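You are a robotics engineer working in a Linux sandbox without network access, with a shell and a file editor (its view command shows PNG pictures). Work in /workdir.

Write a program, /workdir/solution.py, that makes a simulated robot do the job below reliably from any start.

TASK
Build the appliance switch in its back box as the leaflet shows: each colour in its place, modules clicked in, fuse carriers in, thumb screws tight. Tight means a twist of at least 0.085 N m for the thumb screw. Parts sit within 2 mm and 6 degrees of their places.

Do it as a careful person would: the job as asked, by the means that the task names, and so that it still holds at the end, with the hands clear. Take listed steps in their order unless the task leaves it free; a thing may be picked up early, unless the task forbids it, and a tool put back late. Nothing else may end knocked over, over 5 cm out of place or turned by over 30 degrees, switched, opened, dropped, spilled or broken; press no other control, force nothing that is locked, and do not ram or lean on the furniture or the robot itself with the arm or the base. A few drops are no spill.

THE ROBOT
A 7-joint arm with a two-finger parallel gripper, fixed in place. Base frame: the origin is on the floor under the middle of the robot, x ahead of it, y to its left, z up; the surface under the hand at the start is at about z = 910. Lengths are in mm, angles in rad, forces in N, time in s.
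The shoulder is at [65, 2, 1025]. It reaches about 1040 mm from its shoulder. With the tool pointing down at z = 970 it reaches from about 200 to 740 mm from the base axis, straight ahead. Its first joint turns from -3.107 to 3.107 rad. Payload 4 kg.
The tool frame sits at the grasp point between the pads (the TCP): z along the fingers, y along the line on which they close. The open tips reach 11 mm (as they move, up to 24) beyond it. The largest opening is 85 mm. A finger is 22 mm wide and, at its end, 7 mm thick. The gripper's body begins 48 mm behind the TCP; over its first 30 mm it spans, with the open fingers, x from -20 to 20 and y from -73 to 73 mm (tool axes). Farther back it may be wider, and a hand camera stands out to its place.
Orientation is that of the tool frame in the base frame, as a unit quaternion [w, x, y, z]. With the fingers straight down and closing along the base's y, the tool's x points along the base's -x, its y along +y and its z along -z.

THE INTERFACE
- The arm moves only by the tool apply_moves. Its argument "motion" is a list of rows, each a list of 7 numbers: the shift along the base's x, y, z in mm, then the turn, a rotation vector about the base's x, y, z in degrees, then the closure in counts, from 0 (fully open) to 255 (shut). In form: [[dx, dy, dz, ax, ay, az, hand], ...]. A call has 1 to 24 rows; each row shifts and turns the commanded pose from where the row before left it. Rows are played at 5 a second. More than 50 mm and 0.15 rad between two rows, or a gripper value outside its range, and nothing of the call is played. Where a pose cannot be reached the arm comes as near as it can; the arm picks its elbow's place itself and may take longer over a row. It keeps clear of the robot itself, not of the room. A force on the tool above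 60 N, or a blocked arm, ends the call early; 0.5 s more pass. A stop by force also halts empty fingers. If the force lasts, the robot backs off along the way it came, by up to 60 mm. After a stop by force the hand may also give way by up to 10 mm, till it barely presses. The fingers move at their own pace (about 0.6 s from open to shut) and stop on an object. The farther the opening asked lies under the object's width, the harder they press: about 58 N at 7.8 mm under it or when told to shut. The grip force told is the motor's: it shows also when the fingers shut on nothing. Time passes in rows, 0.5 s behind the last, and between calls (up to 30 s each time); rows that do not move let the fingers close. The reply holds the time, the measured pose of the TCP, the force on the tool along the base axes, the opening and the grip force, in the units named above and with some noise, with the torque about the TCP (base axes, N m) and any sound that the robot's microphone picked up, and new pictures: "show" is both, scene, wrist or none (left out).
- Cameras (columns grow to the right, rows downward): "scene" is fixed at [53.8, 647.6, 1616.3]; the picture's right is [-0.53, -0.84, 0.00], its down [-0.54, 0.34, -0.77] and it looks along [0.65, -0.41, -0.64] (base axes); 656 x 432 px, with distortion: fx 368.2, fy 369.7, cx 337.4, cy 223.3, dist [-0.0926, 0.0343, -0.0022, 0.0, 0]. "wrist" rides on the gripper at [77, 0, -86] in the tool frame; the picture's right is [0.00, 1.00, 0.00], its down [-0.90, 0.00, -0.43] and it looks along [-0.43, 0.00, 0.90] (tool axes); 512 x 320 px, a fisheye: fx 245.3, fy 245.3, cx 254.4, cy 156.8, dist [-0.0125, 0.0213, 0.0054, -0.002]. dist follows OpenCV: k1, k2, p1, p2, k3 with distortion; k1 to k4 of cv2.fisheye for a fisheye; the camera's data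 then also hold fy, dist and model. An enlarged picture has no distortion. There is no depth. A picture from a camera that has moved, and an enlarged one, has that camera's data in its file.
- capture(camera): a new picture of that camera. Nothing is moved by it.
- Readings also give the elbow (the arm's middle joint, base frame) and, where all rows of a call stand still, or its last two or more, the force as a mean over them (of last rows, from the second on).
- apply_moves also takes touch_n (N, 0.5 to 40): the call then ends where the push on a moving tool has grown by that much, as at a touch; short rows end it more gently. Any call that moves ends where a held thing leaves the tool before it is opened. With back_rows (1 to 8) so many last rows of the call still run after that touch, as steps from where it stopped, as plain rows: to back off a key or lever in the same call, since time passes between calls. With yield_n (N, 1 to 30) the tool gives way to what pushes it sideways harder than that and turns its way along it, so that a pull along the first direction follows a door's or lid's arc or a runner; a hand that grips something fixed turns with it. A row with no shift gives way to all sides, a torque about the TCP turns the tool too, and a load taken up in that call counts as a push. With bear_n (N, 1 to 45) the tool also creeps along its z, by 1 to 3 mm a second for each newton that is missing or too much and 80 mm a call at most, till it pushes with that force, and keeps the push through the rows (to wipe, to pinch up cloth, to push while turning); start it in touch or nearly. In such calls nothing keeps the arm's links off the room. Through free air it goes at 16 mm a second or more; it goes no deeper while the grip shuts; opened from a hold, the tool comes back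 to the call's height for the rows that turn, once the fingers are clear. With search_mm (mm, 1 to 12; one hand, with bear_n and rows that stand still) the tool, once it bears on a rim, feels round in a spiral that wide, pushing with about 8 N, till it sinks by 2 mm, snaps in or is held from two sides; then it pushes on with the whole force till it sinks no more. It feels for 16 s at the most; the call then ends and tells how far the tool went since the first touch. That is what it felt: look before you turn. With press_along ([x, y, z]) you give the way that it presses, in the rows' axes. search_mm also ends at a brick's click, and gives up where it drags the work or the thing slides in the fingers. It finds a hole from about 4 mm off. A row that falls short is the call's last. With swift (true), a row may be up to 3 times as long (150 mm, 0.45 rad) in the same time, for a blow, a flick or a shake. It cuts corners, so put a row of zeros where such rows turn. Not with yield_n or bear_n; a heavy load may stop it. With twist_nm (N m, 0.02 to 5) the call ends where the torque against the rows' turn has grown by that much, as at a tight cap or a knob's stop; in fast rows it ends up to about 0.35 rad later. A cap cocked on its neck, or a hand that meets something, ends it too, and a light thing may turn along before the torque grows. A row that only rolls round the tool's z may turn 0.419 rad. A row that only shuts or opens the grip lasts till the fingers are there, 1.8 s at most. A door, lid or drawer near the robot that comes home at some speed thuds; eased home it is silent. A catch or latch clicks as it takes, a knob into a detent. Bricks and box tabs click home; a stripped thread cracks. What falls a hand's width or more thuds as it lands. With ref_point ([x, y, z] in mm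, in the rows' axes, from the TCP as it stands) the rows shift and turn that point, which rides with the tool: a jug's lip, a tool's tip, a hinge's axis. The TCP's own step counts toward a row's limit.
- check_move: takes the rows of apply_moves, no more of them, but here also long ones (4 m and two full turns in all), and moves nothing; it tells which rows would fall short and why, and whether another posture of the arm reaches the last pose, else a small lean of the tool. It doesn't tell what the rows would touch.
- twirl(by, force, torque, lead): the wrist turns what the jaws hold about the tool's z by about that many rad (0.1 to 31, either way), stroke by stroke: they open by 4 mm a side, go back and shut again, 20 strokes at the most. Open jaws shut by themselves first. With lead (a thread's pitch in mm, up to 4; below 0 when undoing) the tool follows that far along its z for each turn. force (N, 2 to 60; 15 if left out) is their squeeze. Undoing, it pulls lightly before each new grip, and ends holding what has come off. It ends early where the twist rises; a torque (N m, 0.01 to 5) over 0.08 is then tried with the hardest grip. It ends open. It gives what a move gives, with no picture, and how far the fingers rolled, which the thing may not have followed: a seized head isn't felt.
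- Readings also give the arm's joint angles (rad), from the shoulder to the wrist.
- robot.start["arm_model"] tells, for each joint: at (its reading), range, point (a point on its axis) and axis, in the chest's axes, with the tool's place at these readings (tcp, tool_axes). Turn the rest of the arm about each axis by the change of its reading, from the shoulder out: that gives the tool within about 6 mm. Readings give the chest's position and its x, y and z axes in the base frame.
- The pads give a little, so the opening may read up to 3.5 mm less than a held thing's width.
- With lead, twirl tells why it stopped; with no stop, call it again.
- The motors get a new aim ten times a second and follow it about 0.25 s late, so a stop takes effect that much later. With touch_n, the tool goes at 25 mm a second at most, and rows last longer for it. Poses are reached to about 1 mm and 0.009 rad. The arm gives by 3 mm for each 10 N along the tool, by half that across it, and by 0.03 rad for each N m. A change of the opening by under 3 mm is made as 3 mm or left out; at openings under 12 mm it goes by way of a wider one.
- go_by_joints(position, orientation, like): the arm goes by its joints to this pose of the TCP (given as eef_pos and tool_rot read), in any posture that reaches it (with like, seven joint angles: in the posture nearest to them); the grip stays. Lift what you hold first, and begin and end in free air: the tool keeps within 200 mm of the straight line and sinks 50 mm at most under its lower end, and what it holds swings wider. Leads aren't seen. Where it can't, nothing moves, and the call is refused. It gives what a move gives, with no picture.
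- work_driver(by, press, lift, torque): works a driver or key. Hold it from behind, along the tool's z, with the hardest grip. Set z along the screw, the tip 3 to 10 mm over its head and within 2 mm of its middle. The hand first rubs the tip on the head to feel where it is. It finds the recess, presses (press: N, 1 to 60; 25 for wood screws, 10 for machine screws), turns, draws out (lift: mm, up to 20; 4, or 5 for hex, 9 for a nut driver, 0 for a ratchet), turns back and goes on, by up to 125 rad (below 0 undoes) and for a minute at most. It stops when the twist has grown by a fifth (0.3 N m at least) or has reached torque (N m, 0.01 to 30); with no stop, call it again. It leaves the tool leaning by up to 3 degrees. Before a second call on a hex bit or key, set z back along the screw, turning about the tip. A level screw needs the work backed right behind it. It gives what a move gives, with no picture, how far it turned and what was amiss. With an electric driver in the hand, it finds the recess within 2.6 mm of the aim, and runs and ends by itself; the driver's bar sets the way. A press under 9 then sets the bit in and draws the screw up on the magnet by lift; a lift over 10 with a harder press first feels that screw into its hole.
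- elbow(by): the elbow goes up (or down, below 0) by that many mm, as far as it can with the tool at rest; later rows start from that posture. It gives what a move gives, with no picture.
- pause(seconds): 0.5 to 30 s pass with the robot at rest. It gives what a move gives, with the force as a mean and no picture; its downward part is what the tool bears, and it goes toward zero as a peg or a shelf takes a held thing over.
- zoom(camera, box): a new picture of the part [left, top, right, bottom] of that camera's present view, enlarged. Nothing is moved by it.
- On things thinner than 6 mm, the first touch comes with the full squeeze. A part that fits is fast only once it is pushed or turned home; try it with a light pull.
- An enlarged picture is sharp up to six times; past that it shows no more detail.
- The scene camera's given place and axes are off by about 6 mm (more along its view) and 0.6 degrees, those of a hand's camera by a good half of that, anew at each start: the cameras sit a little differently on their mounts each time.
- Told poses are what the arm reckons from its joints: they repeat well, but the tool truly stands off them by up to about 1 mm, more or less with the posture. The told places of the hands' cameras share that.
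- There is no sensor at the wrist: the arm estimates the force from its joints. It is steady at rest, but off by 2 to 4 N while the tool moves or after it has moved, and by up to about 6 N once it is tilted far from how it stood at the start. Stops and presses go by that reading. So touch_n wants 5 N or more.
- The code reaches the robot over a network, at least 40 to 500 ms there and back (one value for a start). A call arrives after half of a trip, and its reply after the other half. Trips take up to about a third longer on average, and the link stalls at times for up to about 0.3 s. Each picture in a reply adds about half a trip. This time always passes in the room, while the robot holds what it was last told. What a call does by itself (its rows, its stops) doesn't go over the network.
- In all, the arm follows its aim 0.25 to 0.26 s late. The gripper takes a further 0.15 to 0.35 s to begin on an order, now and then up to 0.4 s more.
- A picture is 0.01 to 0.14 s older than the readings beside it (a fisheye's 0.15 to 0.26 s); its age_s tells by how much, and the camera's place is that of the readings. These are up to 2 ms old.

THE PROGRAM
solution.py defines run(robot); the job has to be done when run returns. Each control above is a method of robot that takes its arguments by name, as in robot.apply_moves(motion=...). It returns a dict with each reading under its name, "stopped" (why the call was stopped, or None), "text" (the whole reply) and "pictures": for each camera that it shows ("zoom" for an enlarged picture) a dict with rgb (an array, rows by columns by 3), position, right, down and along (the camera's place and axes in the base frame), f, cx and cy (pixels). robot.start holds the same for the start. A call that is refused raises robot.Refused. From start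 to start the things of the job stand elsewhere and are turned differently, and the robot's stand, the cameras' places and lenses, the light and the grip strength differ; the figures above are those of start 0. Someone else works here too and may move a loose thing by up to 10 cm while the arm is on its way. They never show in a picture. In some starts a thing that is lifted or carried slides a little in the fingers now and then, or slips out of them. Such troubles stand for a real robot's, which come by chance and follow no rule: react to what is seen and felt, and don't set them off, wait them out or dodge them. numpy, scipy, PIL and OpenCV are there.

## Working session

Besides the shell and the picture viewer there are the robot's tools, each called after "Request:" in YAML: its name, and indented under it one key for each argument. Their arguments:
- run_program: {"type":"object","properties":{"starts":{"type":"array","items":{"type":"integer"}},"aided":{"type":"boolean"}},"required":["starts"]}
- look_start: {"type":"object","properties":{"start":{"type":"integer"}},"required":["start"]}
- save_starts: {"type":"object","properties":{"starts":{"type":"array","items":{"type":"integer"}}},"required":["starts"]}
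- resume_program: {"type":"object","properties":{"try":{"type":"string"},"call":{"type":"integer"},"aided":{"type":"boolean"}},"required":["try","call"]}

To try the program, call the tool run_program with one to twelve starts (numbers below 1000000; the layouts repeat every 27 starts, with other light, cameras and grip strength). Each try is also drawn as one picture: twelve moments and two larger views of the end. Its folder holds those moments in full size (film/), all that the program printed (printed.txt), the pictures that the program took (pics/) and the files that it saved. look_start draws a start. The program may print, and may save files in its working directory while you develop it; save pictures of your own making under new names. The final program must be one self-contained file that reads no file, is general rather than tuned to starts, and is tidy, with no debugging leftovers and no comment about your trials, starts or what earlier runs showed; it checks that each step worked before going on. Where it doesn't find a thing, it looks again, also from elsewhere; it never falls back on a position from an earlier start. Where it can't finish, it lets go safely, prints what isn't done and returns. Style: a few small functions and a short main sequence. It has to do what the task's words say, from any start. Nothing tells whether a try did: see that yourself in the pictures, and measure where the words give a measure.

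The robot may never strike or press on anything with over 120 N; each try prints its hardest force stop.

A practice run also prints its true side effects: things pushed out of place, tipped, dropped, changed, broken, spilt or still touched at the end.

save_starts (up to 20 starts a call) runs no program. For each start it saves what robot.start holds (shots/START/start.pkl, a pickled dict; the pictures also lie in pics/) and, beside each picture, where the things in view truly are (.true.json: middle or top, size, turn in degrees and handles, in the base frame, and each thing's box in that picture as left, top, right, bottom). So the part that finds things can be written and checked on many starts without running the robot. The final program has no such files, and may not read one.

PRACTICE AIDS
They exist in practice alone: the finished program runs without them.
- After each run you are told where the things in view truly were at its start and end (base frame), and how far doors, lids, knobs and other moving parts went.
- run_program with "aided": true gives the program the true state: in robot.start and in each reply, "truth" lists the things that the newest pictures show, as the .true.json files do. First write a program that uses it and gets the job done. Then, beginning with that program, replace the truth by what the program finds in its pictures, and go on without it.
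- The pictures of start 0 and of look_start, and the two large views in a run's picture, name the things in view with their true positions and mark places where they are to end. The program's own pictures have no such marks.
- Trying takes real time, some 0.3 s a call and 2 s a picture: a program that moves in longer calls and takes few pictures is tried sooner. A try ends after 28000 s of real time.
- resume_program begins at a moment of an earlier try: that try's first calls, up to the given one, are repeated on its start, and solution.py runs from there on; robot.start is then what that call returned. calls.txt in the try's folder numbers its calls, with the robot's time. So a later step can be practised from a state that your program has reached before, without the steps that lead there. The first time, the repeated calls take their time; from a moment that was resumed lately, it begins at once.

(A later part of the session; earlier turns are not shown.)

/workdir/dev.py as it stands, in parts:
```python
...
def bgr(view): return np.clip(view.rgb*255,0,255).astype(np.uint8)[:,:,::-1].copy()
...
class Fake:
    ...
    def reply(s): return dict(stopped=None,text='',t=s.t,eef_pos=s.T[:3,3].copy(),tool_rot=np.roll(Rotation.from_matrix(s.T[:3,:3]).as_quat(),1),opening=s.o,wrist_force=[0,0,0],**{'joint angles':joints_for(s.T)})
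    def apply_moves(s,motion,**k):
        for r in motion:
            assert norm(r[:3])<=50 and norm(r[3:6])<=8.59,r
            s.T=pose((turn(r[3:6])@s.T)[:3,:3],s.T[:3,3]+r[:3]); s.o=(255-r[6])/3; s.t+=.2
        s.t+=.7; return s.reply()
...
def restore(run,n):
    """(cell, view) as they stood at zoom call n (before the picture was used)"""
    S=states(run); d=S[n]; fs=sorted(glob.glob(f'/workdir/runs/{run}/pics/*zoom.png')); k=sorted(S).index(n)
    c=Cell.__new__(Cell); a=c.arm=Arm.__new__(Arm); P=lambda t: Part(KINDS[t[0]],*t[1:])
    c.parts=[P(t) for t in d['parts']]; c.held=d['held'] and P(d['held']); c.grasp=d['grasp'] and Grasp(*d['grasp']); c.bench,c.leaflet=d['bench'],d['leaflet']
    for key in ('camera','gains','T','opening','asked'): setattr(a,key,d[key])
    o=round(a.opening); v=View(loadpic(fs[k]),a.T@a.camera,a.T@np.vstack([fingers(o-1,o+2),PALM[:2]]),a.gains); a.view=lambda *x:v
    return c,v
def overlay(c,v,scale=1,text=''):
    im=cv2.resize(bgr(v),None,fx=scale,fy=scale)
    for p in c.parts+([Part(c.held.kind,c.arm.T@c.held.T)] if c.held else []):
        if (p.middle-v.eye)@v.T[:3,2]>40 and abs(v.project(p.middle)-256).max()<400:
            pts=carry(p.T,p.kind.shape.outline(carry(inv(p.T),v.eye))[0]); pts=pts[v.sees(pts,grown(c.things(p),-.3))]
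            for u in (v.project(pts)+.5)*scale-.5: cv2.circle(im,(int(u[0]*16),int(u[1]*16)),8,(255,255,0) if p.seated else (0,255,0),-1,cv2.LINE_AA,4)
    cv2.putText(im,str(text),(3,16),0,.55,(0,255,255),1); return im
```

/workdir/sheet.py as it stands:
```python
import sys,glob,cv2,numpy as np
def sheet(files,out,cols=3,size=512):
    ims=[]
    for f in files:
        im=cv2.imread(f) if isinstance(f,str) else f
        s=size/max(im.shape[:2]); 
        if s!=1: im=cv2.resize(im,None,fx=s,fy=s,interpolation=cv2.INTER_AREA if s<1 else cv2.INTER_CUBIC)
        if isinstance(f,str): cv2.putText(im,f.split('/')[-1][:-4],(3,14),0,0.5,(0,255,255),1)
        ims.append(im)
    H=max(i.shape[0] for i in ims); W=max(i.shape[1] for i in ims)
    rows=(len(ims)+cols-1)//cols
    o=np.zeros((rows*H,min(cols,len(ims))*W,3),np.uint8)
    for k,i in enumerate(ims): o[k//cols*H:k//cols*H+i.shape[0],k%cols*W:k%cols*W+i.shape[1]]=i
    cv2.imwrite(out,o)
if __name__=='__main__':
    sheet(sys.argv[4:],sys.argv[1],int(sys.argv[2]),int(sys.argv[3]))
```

View /workdir/v/a.png

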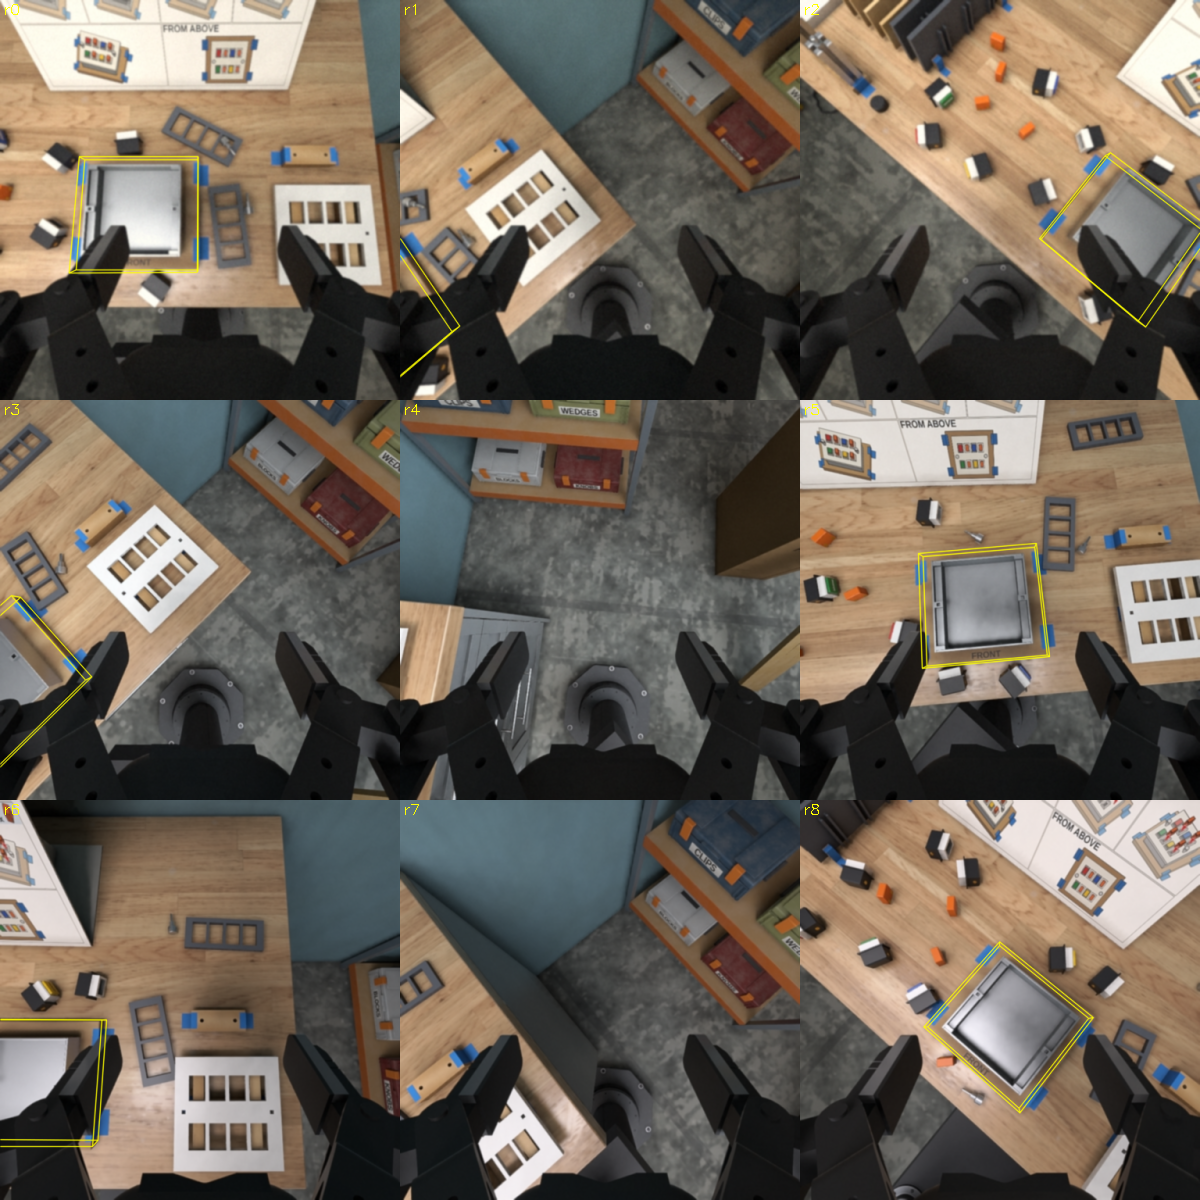

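```bash
cd /workdir && L() { awk -F'[][ ]' -v a=$2 -v b=$3 '$2>=a && $2<=b' runs/017_start$1/log.txt | grep -v "\]    \." | grep -v -E "(seen|new) (fuse|red|blue|green|yellow|face)" | cut -c1-150; }; echo == 0; L 0 38 104; echo == 10; L 10 38 56
```

```text
== 0
[41 81s]   seen grid frame [100.  128.    3.2] up [ 0. -0.  1.] m 0.58 s 0.84  | grid f err [-0.  -0.2 -0.4]
[41 81s]   seen thumb screw [145.4 106.9   7. ] up [ 0.  1. -0.] m 0.46 s 0.45  | thumb  err [94.9 29.4  0.4]
[43 85s]   seen grid frame [143.4 -22.8   3.4] up [-0. -0.  1.] m 0.56 s 0.75  | grid f err [ 0.2  0.4 -0.1]
[43 85s]   seen thumb screw [174.3  12.9   7. ] up [0. 1. 0.] m 0.45 s 0.58  | thumb  err [1.  0.5 0.4]
[43 85s] plan grid frame [(0, 16, 1.4), (6, 16, 1.2), (6, 4, 1.2), (1, 4, 1.4)] 69
[45 90s]   seen grid frame [100.3 128.1   3.4] up [ 0. -0.  1.] m 0.55 s 0.80  | grid f err [ 0.1 -0.5 -0.2]
[45 90s]   seen thumb screw [146.7 104.8   7. ] up [ 0.  1. -0.] m 0.33 s 0.45  | thumb  err [92.8 28.1  0.4]
[45 90s] plan thumb screw [(0, 9, 1.2), (47, 9, 1.2)] 181
[47 94s]   seen thumb screw [145.6 106.3   6.9] up [ 0.  1. -0.] m 0.30 s 0.58  | thumb  err [94.4 29.2  0.4]
[49 100s] take thumb screw 14 left 5.72 [ 0.41  0.28 -5.7  -0.07 -0.01 -0.21]
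[55 112s] put down thumb screw 2.22 [191.26 175.16   7.07  87.76  23.48  23.48]
[55 112s] TROUBLE the thumb screw slipped out of the fingers
[60 124s]   seen grid frame [102.1 128.4   3.5] up [ 0. -0.  1.] m 0.54 s 0.77  | grid f err [ 0.4 -1.2 -0.1]
[60 124s]   seen thumb screw [174.9  13.    7. ] up [0. 1. 0.] m 0.45 s 0.51  | thumb  err [ 1.1 -0.2  0.4]
[60 124s]   new thumb screw [196.9 162.7  17.5] up [-0.  0. -1.] m 0.61 s 0.53  | thumb  err [150.8 -22.   10.9]
[62 127s]   seen thumb screw [195.9 162.1  17.5] up [-0.  0. -1.] m 0.59 s 0.70  | thumb  err [150.1 -21.1  10.9]
[62 127s] plan grid frame [(0, 2, 1.2), (1, 2, 1.4)] 8
[64 129s]   gone grid frame [102.1 128.4   3.5] up [ 0. -0.  1.] m 0.23 s 0.00  | grid f err [ 0.4 -1.2 -0.1]
[64 129s]   seen thumb screw [195.5 162.9  17.5] up [-0.  0. -1.] m 0.30 s 0.56  | thumb  err [151.  -20.6  10.9]
[64 129s] TROUBLE the grid frame is not where it was
[67 139s]   seen thumb screw [197.3 161.8  17.5] up [-0.  0. -1.] m 0.42 s 0.48  | thumb  err [149.8 -22.4  10.9]
[67 139s]   new grid frame [102.  127.9   3.4] up [ 0. -0.  1.] m 0.49 s 0.89  | grid f err [-0.1 -1.1 -0.2]
[67 139s]   new thumb screw [116.3  24.7   7.1] up [0. 1. 0.] m 0.46 s 0.36  | thumb  err [12.7 58.5  0.5]
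[69 144s]   seen thumb screw [195.8 162.8  17.5] up [-0.  0. -1.] m 0.32 s 0.50  | thumb  err [150.9 -20.9  10.9]
[69 144s]   seen grid frame [101.3 128.5   3.5] up [ 0. -0.  1.] m 0.57 s 0.86  | grid f err [ 0.5 -0.5 -0.1]
[71 146s]   seen thumb screw [174.3  11.7   7. ] up [0. 1. 0.] m 0.43 s 0.49  | thumb  err [-0.2  0.5  0.4]
[71 146s]   gone thumb screw [116.3  24.7   7.1] up [0. 1. 0.] m 0.32 s 0.30  | thumb  err [12.7 58.5  0.5]
[71 146s] plan grid frame [(0, 2, 1.3), (1, 2, 1.4)] 12
[73 151s]   seen grid frame [143.2 -22.9   3.1] up [-0. -0.  1.] m 0.35 s 0.88  | grid f err [ 0.2  0.5 -0.5]
[73 151s]   seen thumb screw [174.6  13.    6.9] up [0. 1. 0.] m 0.47 s 0.52  | thumb  err [1.1 0.2 0.4]
[73 151s] plan thumb screw [(0, 8, 1.4), (22, 8, 1.3)] 57
[75 156s]   seen thumb screw [174.9  12.3   6.9] up [0. 1. 0.] m 0.36 s 0.52  | thumb  err [ 0.3 -0.1  0.3]
[77 160s] take thumb screw 14 left 5.47 [-0.12 -0.36 -5.46  0.25  0.32 -0.14]
[80 164s] TROUBLE the thumb screw could not be gripped
[81 166s] plan grid frame [(0, 2, 1.3), (1, 2, 1.4)] 12
[83 169s]   seen grid frame [141.7 -21.7   3.2] up [-0. -0.  1.] m 0.34 s 0.87  | grid f err [ 0.3  0.  -0.4]
[83 169s]   seen thumb screw [178.8  14.    6.9] up [0. 1. 0.] m 0.49 s 0.52  | thumb  err [ 0.1 -0.   0.3]
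[85 174s] take grid frame 61 left 0.85 [ 0.03 -0.32  0.79 -0.03  0.02  0.2 ]
[89 182s] in hand [ 0.12 -0.    0.16] [ 0.02 -0.   -0.15] 0.73
[89 182s] host [ 0.19 -0.04  0.08  0.03 -0.    0.07] 0.62
[91 184s] touch 6.83 [ 0.73 -0.2  -6.83 -0.09 -0.03 -0.15]
[92 186s] bore 5.73
[93 191s] searched -0.37 [-0.28 -0.4   0.36  1.05 -1.87 -0.04]
[94 194s] pushed -0.87 [ 1.02 -0.1   0.87  0.94 -1.52 -0.04] False
[99 199s] stands grid frame [-0.09 -0.34 -0.58 -0.36  0.01 -0.02] 0.84
[99 199s] plan grid frame [(0, 2, 1.2), (1, 2, 1.4)] 8
[101 204s]   seen thumb screw [195.4 163.   17.5] up [-0.  0. -1.] m 0.33 s 0.59  | thumb  err [149.1 -16.5  10.9]
[101 204s]   gone grid frame [101.3 128.5   3.5] up [ 0. -0.  1.] m 0.25 s 0.00  | grid f err [ 0.5 -0.5 -0.1]
[101 204s] TROUBLE the grid frame is not where it was
[104 213s]   seen thumb screw [179.9  13.4   6.9] up [0. 1. 0.] m 0.52 s 0.48  | thumb  err [-0.5 -1.2  0.3]
[104 213s]   seen thumb screw [196.4 162.5  17.4] up [-0.  0. -1.] m 0.63 s 0.52  | thumb  err [148.5 -17.5  10.9]
[104 213s]   new grid frame [101.8 128.1   3.8] up [ 0. -0.  1.] m 0.50 s 0.77  | grid f err [ 0.1 -1.   0.2]
== 10
[38 80s]   seen thumb screw [181.7  81.3  12.4] up [-0.   0.9 -0.3] m 0.27 s 0.59  | thumb  err [-2.8 -4.1  6.3]
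[40 82s]   seen thumb screw [178.3  82.6  12.3] up [-0.   0.9 -0.3] m 0.29 s 0.54  | thumb  err [-4.3 -0.7  6.3]
[40 82s]   gone thumb screw [ -6.9 119.1   6.9] up [0. 1. 0.] m 0.24 s 0.00  | thumb  err [-109.7  155.8    0.8]
[40 82s]   gone thumb screw [166.2 154.9   7.1] up [-0.  1. -0.] m 0.27 s 0.31  | thumb  err [38.2 58.9  1. ]
[40 82s]   gone thumb screw [145.7  84.5  12.6] up [-0.   0.9 -0.3] m 0.23 s 0.00  | thumb  err [-26.   23.6   6.5]
[42 85s]   seen grid frame [139.7 110.6   3.7] up [-0.  0.  1.] m 0.61 s 0.84  | grid f err [ 0.1 -0.7  0.6]
[42 85s]   gone thumb screw [178.3  82.6  12.3] up [-0.   0.9 -0.3] m 0.25 s 0.00  | thumb  err [-4.3 -0.7  6.3]
[42 85s]   new thumb screw [179.9  86.    7. ] up [-0.  1. -0.] m 0.58 s 0.61  | thumb  err [-0.7  0.5  1. ]
[42 85s] plan grid frame [(0, 2, 1.3), (1, 2, 1.4)] 12
[44 92s]   seen grid frame [139.7 110.8   3.4] up [0. 0. 1.] m 0.60 s 0.91  | grid f err [ 0.3 -0.6  0.4]
[44 92s]   seen thumb screw [179.6  86.2   7. ] up [-0.  1. -0.] m 0.52 s 0.63  | thumb  err [-0.8  0.8  0.9]
[46 97s] take grid frame 61 left 0.42 [-0.03 -0.42 -0.04 -0.05  0.06  0.01]
[49 102s] TROUBLE the move was stopped: stopped in row 6: the held thing left the tool; the commanded pose is now the measured one
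[52 108s]   seen thumb screw [180.4  86.    7. ] up [-0.  1. -0.] m 0.47 s 0.55  | thumb  err [-0.4  0.1  0.9]
[52 108s]   new grid frame [131.   85.1   3.8] up [-0.  0.  1.] m 0.38 s 0.81  | grid f err [ 0.  -0.7  0.7]
[54 111s]   new thumb screw [ -7.  118.4   7. ] up [-0.  1.  0.] m 0.56 s 0.57  | thumb  err [-110.2  155.3    0.9]
[54 111s]   new thumb screw [132.6 137.3   7. ] up [0. 1. 0.] m 0.40 s 0.41  | thumb  err [ 2.  70.3  0.9]
```

```bash
cd /workdir && L() { awk -F'[][ ]' -v a=$2 -v b=$3 '$2>=a && $2<=b' runs/017_start$1/log.txt | grep -v "\]    \." | grep -v -E "(seen|new) (fuse|red|blue|green|yellow|face)" | cut -c1-150; }; echo == 4; L 4 405 428; echo == 6; L 6 345 426; echo == 3; L 3 395 416
```

```text
== 4
[406 1076s] plan thumb screw [(0, 0, 1.5), (13, 0, 2.4)] 32
[409 1083s]   seen thumb screw [-160.8  -59.6    7.1] up [-0.  1.  0.] m 0.39 s 0.58  | thumb  err [-0.7 -0.6  1.1]
[411 1087s] take thumb screw 14 left 0.95 [-0.03  0.45  0.83 -0.11  0.02  0.18]
[415 1096s] in hand [-0.06  0.   -0.14] [-0.02  0.47  0.02] 0.69
[415 1096s] host [-1.51 -1.11  0.39 -0.01  0.06  0.95] 0.76
[417 1100s] touch 6.85 [-5.34 -0.74 -4.34  0.23 -0.18 -0.18]
[418 1101s] bore 6.65
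[423 1111s] stands thumb screw [ 0.24 -0.37  9.63  0.11  1.03 -0.01] 0.49
[425 1115s] stands thumb screw [ 0.64  0.59  9.85 -0.79  0.89 -0.01] 0.4
[427 1122s] stands thumb screw [ 0.94  0.77  5.21 -0.99  1.42  0.  ] 0.46
[427 1122s] TROUBLE the thumb screw is not in its place
== 6
[346 741s]   seen thumb screw [122.3  85.6   7. ] up [ 0.  1. -0.] m 0.39 s 0.60  | thumb  err [-55.4 120.6   1.3]
[348 745s] take thumb screw 14 left 0.49 [ 0.41 -0.01  0.27  0.08 -0.03  0.01]
[353 758s] put down thumb screw -0.13 [-271.21  -64.87    7.07   87.73  -23.64  -23.64]
[355 761s] plan thumb screw [(0, 2, 1.7), (6, 2, 2.1)] 32
[358 769s]   seen thumb screw [-282.1  -81.9    7.1] up [ 0.  1. -0.] m 0.29 s 0.60  | thumb  err [-224.1  524.6    1.4]
[360 774s] take thumb screw 14 left 0.6 [-0.23 -0.46  0.3   0.28 -0.07 -0.05]
[364 782s] in hand [ 0.41 -0.02  0.62] [ 0.01  0.65 -0.01] 0.68
[364 782s] host [ 0.95 -0.19  0.39 -0.03 -0.02  0.01] 0.88
[366 785s] touch 14.86 [ -7.63   0.4  -12.75  -0.07  -0.03  -0.42]
[367 787s] bore 14.86
[368 791s] searched 6.66 [-3.69  1.36 -5.55 -0.23  0.29  0.31]
[373 800s] stands thumb screw [-0.37  0.    0.62 -0.18  0.07  0.02] 0.27
[375 804s] stands thumb screw [-1.27 -0.1   4.28 -0.24 -0.95 -0.  ] 0.3
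[377 810s] stands thumb screw [-0.21  0.15  0.01  0.18 -0.12  0.  ] 0.3
[377 810s] TROUBLE the thumb screw is not in its place
[392 832s]   seen thumb screw [241.2 142.2   6.8] up [0. 1. 0.] m 0.60 s 0.49  | thumb  err [1.5 1.8 1.1]
[394 834s]   seen thumb screw [243.8 144.4   6.8] up [0. 1. 0.] m 0.57 s 0.42  | thumb  err [ 3.7 -0.7  1.1]
[396 837s]   seen thumb screw [242.3 141.4   6.8] up [0. 1. 0.] m 0.39 s 0.50  | thumb  err [0.7 0.8 1.1]
[398 840s]   seen thumb screw [240.6 143.4   6.7] up [ 0.  1. -0.] m 0.56 s 0.53  | thumb  err [2.7 2.5 1. ]
[398 840s] plan thumb screw [(0, 26, 3.1), (55, 26, 2.7), (55, 0, 1.5), (12, 0, 2.4)] 115
[400 844s]   seen thumb screw [243.  141.7   6.7] up [ 0.  1. -0.] m 0.53 s 0.50  | thumb  err [1. 0. 1.]
[402 849s] take thumb screw 35 left 0.79 [-0.16  0.53  0.56  0.16 -0.05 -0.17]
[406 860s] put down thumb screw -0.82 [-297.5   -79.95    7.07   69.36   69.17   69.16]
[408 862s] plan thumb screw [(0, 0, 1.5), (12, 0, 2.4)] 17
[410 867s]   seen thumb screw [-278.5  -80.     7. ] up [0. 1. 0.] m 0.40 s 0.58  | thumb  err [ 0.8 -0.1  1.3]
[412 871s] take thumb screw 14 left 0.87 [ 0.17  0.67 -0.53  0.09  0.34  0.19]
[417 882s] in hand [ 0.   -0.06  0.4 ] [ 0.01  0.25 -0.01] 0.59
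[417 882s] host [-1.78 -0.3   0.05 -0.01  0.02 -0.05] 0.77
[419 885s] touch 25.94 [-18.69   1.11 -17.99   0.01  -0.19  -0.1 ]
[420 886s] bore 25.44
[421 899s] searched 20.74 [-12.06  -4.93 -17.29   0.09  -0.62   0.34]
[425 904s] in hand [-1.39  0.    9.12] [ 0.   -0.21  0.  ] 0.36
[425 904s] TROUBLE the thumb screw has turned in the fingers
== 3
[398 884s] in hand [-0.34 -0.26  0.18] [ 0.09  0.08 -0.15] 0.77
[398 884s] host [-0.19 -0.27  0.37  0.07  0.01 -0.06] 0.72
[400 887s] touch 10.83 [  0.11   0.63 -10.82  -0.09   0.21   0.28]
[404 892s] stands face plate [ 0.43 -0.1  11.21 -0.15 -0.14 -0.28] 0.76
[407 899s] pressed 11.22
[408 901s] TROUBLE the face plate does not go home
[411 904s]   gone fuse carrier [ 62.5 104.1  11.7] up [0. 0. 1.] m 0.22 s 0.00  | fuse c err [-0.7 -0.3 -0.6]
[411 904s]   seen thumb screw [132.   75.3   7. ] up [0. 1. 0.] m 0.61 s 0.49  | thumb  err [-0.2  1.  -0.3]
[411 904s]   new thumb screw [143.  176.3   7. ] up [-0.  1. -0.] m 0.50 s 0.55  | thumb  err [ 63.4 -78.2  -0.2]
```

```bash
cd /workdir && cat > shw.py <<'E'
"""shw.py run:n[:after] ... -> v/a.png with overlays"""
from dev import *
args=[a for a in sys.argv[1:] if ':' in a]; opt=[int(a) for a in sys.argv[1:] if ':' not in a]+[4,380][len(sys.argv)-1-len(args):]
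ims=[]
for a in args:
    R,ns=a.split(':'); R=R.replace('_','_start')
    for n in ns.split(','):
        raw=n.endswith('r'); n=int(n.rstrip('r')); c,v=restore(R,n)
        im=bgr(v) if raw else overlay(c,v,1); f=f'/tmp/{a.split(":")[0]}_{n}{"r"*raw}.png'; cv2.imwrite(f,im); ims.append(f)
sheet(ims,'v/a.png',*opt[:2])
E
python3 shw.py 017_0:47,75 017_4:415,423,425,427 017_6:364,373,375,377,417,425; awk -F'[][ ]' '$2>=404 && $2<=436' runs/017_start3/log.txt | grep -v -E "(seen|new|gone) " | cut -c1-170 | sed 's/apply_moves/am/' | grep -v "{}, [0-9][0-9])"
```

```text
[404 892s] stands face plate [ 0.43 -0.1  11.21 -0.15 -0.14 -0.28] 0.76
[405 894s]    . ('am', {}, 3) [373.5, -302.1, 1026.8] F [0.7, -1.9, 1.5] op 0.0 q3 0.33 
[406 896s]    . ('am', {'touch_n': 6}, 2) [372.9, -302.3, 1002.6] F [-0.8, -0.9, 3.7] op 0.0 q3 0.33 
[407 899s]    . ('am', {'bear_n': 15, 'press_along': [0, 0, -1]}, 12) [373.1, -302.6, 1002.5] F [-2.0, 0.7, 14.4] op 0.0 q3 0.33 
[407 899s] pressed 11.22
[408 901s]    . ('am', {}, 3) [373.0, -302.5, 1056.5] F [0.2, 0.9, 1.1] op 0.0 q3 0.34 
[408 901s] TROUBLE the face plate does not go home
[409 902s]    . ('am', {}, 1) [373.1, -302.5, 1056.3] F [0.3, 0.6, 1.1] op 0.0 q3 0.34 
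[410 904s]    . ('am', {}, 6) [327.8, -237.2, 1137.9] F [1.4, -1.7, -0.1] op 84.8 q3 0.21 
[412 908s]    . ('am', {}, 6) [384.1, -118.9, 1118.3] F [0.5, -1.1, -0.9] op 84.8 q3 0.05 
[414 911s]    . ('am', {}, 6) [496.7, -30.4, 1117.8] F [-0.2, -0.9, -0.4] op 84.8 q3 0.01 
[416 914s]    . ('am', {}, 7) [644.0, -156.1, 1118.1] F [1.2, 0.2, -2.2] op 84.8 q3 0.14 
[418 917s]    . ('am', {}, 5) [583.0, -275.7, 1137.8] F [0.1, -0.5, 1.0] op 84.8 q3 0.25 
[420 920s]    . ('am', {}, 6) [473.4, -381.7, 1138.0] F [1.3, -1.9, -1.6] op 84.8 q3 0.36 
[422 924s]    . ('am', {}, 7) [377.3, -499.0, 995.1] F [2.3, 0.3, -0.1] op 84.8 q3 0.38 
[424 927s]    . ('am', {}, 7) [382.5, -315.4, 1067.6] F [1.1, 0.3, 1.2] op 84.8 q3 0.36 
[425 927s] stands face plate [ 0.71  0.47  7.84 -0.13 -6.45 -0.31] 0.72
[426 929s]    . ('am', {}, 3) [372.9, -302.3, 1026.6] F [-0.2, -1.2, 2.3] op 0.0 q3 0.36 
[427 932s]    . ('am', {'touch_n': 6}, 2) [373.1, -302.0, 991.5] F [1.1, -0.8, 3.5] op 0.0 q3 0.35 
[428 935s]    . ('am', {'bear_n': 15, 'press_along': [0, 0, -1]}, 12) [373.1, -302.1, 991.4] F [-0.3, 0.9, 15.9] op 0.0 q3 0.35 
[428 935s] pressed 0.12
[429 937s]    . ('am', {}, 4) [373.2, -302.3, 1045.6] F [-0.6, 1.0, 0.6] op 0.0 q3 0.36 
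[429 937s] plan thumb screw [(0, 9, 1.7), (60, 9, 1.2), (60, 0, 1.5), (7, 0, 2.4)] 206
[432 942s]    . ('am', {}, 2) [342.2, -447.6, 975.1] F [0.1, -1.4, 2.2] op 26.8 q3 0.17 
[433 945s]    . ('am', {'touch_n': 7}, 2) [343.0, -447.6, 934.9] F [0.4, -1.0, 0.9] op 26.8 q3 0.17 
[433 945s] take thumb screw 14 left 0.59 [-0.26  0.04  0.53  0.27 -0.22 -0.05]
[434 946s]    . ('am', {}, 1) [343.0, -447.5, 935.2] F [0.4, -1.0, 1.1] op 13.6 q3 0.17 
[435 948s]    . ('am', {}, 5) [343.3, -447.6, 980.8] F [-1.0, 0.1, -1.8] op 13.6 q3 0.17 
```

View /workdir/v/a.png

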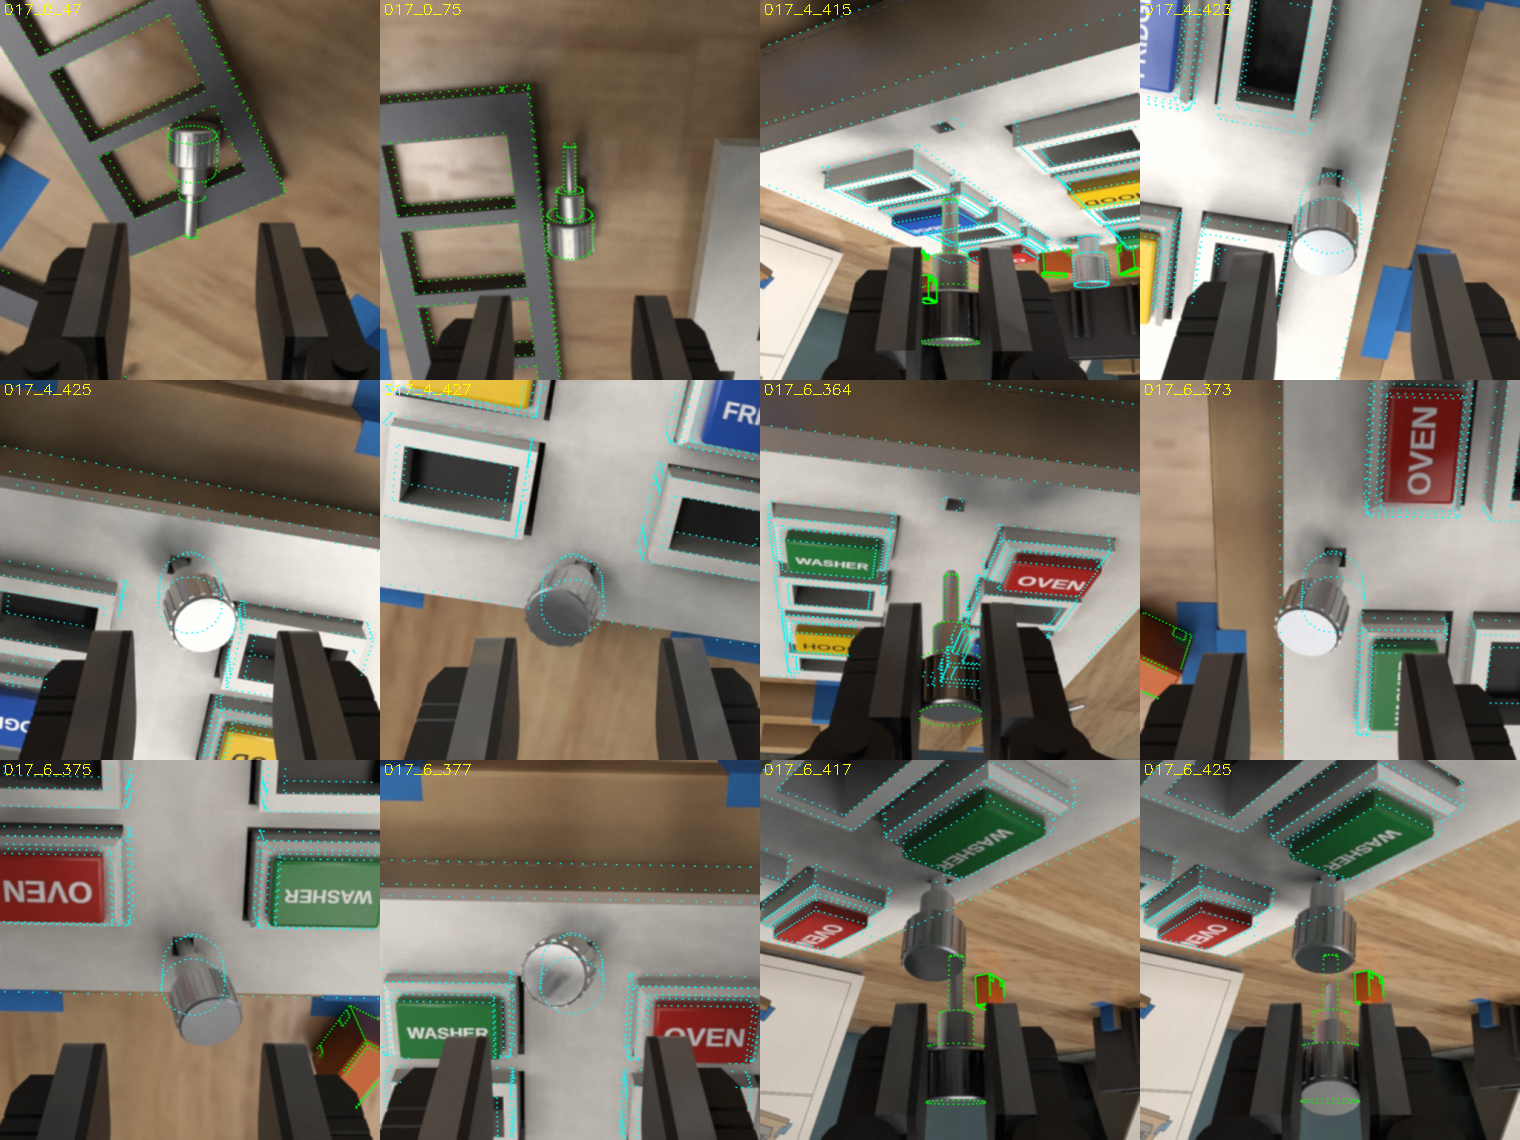

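```bash
cd /workdir && for s in 0 3 4 6; do echo "== $s"; awk '/plan face plate/{f=1} f' runs/017_start$s/log.txt | grep -v "\]    \." | grep -E "in hand|host|touch|bore|searched|pushed|stands|pressed|twirled" | sed -E 's/^\[([0-9]+) [0-9]+s\]/\1/; s/ +/ /g' | awk '{ if ($2=="twirled") printf "%s/%s ", $3,$4; else if ($2=="touch"||$2=="searched"||$2=="pushed"||$2=="bore") printf "%s %s; ", $2,$3; else if ($2=="in") printf "\n%s; ", $0; else printf "%s; ", substr($0,index($0,$2))}' | cut -c1-420; echo; done
```

```text
== 0

387 in hand [0.07 0.07 3.62] [-0.14 4.85 -0.12] 0.77; host [ 0.46 -0.2 0.58 0.03 -0.01 0.11] 0.74; touch 10.55; stands face plate [ 0.06 1.07 -0.55 -0.23 -0.26 0.04] 0.9; 
412 in hand [ 0.51 -0. -0.01] [ 0.03 -0.07 -0.03] 0.63; host [ 1.02 0.2 0.09 -0.01 0.01 0.03] 0.83; touch 15.26; bore 15.16; searched 13.36; 
420 in hand [-0.33 -0.04 0.05] [ 0.03 0.64 -0.03] 0.53; host [ 2.01 -1.19 0.5 -0. -0.01 -0.3 ] 0.78; touch 13.07; bore 12.97; searched 10.87; 
428 in hand [-3.74 0.19 0.14] [-0.08 1.3 0.08] 0.55; host [-0.06 -0.96 0.54 -0.02 -0. -0.01] 0.82; touch 3.91; stands thumb screw [-0.66 -0.14 1.81 0.37 0.13 0.02] 0.66; 0/-2.13 0/-3.03 0/-4.13 1/-4.13 2/-3.63 stands thumb screw [ 0.13 -0.48 -0.83 -0.11 0.15 -0.01] 0.73; 

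== 3

398 in hand [-0.34 -0.26 0.18] [ 0.09 0.08 -0.15] 0.77; host [-0.19 -0.27 0.37 0.07 0.01 -0.06] 0.72; touch 10.83; stands face plate [ 0.43 -0.1 11.21 -0.15 -0.14 -0.28] 0.76; pressed 11.22; stands face plate [ 0.71 0.47 7.84 -0.13 -6.45 -0.31] 0.72; pressed 0.12; 
449 in hand [-0.27 -0.18 1.3 ] [ 0.01 5.35 -0.01] 0.64; host [-0.2 -1.42 0.58 0.05 -0.02 0.01] 0.83; touch 3.16; stands thumb screw [-0.6 0.4 2.25 -0.01 0.24 -0. ] 0.69; 0/-0.94 0/-2.94 0/-3.64 1/-3.54 2/-3.24 stands thumb screw [ 0.36 0.43 -0.46 -0.03 0.13 -0.01] 0.71; 
487 in hand [ 0.03 -0.09 0.63] [-0.01 0.19 0.02] 0.73; host [-1.4 -0.26 0.37 0.01 -0.01 0.01] 0.86; touch 4.06; stands thumb screw [ 0.79 0.13 2.32 -0.05 -0.15 0.02] 0.68; 0/-0.7 0/-0.7 0/-1.3 1/-1.2 2/-1.2 stands thumb screw [ 0.36 0.09 0.08 -0.29 -0.1 0.03] 0.7; 
525 in hand [-0.16 -0.16 0.95] [-0.07 -0.7 0.01] 0.75; host [ 0.01 1.5 0.05 -0.01 0.01 0.01] 0.98; touch -0.3; pushed -0.5; stands fuse carrier [ 0.25 0.85 -0.58 -0.4 0.09 0.19] 0.94; 
541 in hand [-0.74 -0.2 0.6 ] [-0.3 -0.86 0.14] 0.75; host [-0.13 1.29 -0.06 -0.01 0. 0.01] 0.88; touch 9.46; bore -0.54; pushed -1.24; stands fuse carrier [-0.28 1.25 -1.16 -0.69 0.19 0.13] 0.86; 
558 in hand [-0.83 -0.15 0.43] [-0.09 -0.88 0.01] 0.76; host [-0.02 1.19 0.08 -0.01 0.01 0. ] 0.98; touch -0.53; pushed -0.73; stands fuse carrier [ 0.45 0.72 0.12 -0.15 0.36 -0.06] 0.94; 
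574 in hand [-0.21 -0.21 0.04] [-0.08 -0.75 -0.01] 0.9; host [-0.3 1.31 -0.01 -0.01 0. -0.06] 0.85; touch -0.86; pushed -1.16; stands fuse carrier [ 0.05 1.42 -0.92 -0.58 0.32 0.12] 0.89; 

== 4

347 in hand [ 0.08 0.02 -0.26] [-0.05 0.14 -0.19] 0.78; host [-0.19 0.72 0.27 -0.13 0. 0.07] 0.7; touch 10.94; stands face plate [ 0.65 1.45 -0.11 -0.28 -0.35 0.25] 0.88; 
374 in hand [ 1.22 0.04 -1.85] [-0. 5.3 -0. ] 0.65; host [ 0.2 -0.6 0.44 0.02 0.02 0.24] 0.85; touch 15.3; bore 15.2; searched 5.8; stands thumb screw [ 0.43 2.48 -0.11 -1.27 0.61 0.02] 0.6; 0/-1.77 0/-2.57 0/-3.77 1/-3.67 2/-3.57 stands thumb screw [-0.23 0.3 -1.09 -0.04 -0.06 0.03] 0.7; 
415 in hand [-0.06 0. -0.14] [-0.02 0.47 0.02] 0.69; host [-1.51 -1.11 0.39 -0.01 0.06 0.95] 0.76; touch 6.85; bore 6.65; stands thumb screw [ 0.24 -0.37 9.63 0.11 1.03 -0.01] 0.49; stands thumb screw [ 0.64 0.59 9.85 -0.79 0.89 -0.01] 0.4; stands thumb screw [ 0.94 0.77 5.21 -0.99 1.42 0. ] 0.46; 

== 6

338 in hand [-0.18 -0.06 -0.11] [ 0.13 -0.08 -0.09] 0.77; host [-0.08 0.13 -0.12 0.1 0. 0.17] 0.76; touch 11.11; stands face plate [ 1.04 1.01 -0.24 -0.23 0.28 0.04] 0.8; 
364 in hand [ 0.41 -0.02 0.62] [ 0.01 0.65 -0.01] 0.68; host [ 0.95 -0.19 0.39 -0.03 -0.02 0.01] 0.88; touch 14.86; bore 14.86; searched 6.66; stands thumb screw [-0.37 0. 0.62 -0.18 0.07 0.02] 0.27; stands thumb screw [-1.27 -0.1 4.28 -0.24 -0.95 -0. ] 0.3; stands thumb screw [-0.21 0.15 0.01 0.18 -0.12 0. ] 0.3; 
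417 in hand [ 0. -0.06 0.4 ] [ 0.01 0.25 -0.01] 0.59; host [-1.78 -0.3 0.05 -0.01 0.02 -0.05] 0.77; touch 25.94; bore 25.44; searched 20.74; 
425 in hand [-1.39 0. 9.12] [ 0. -0.21 0. ] 0.36; 
```

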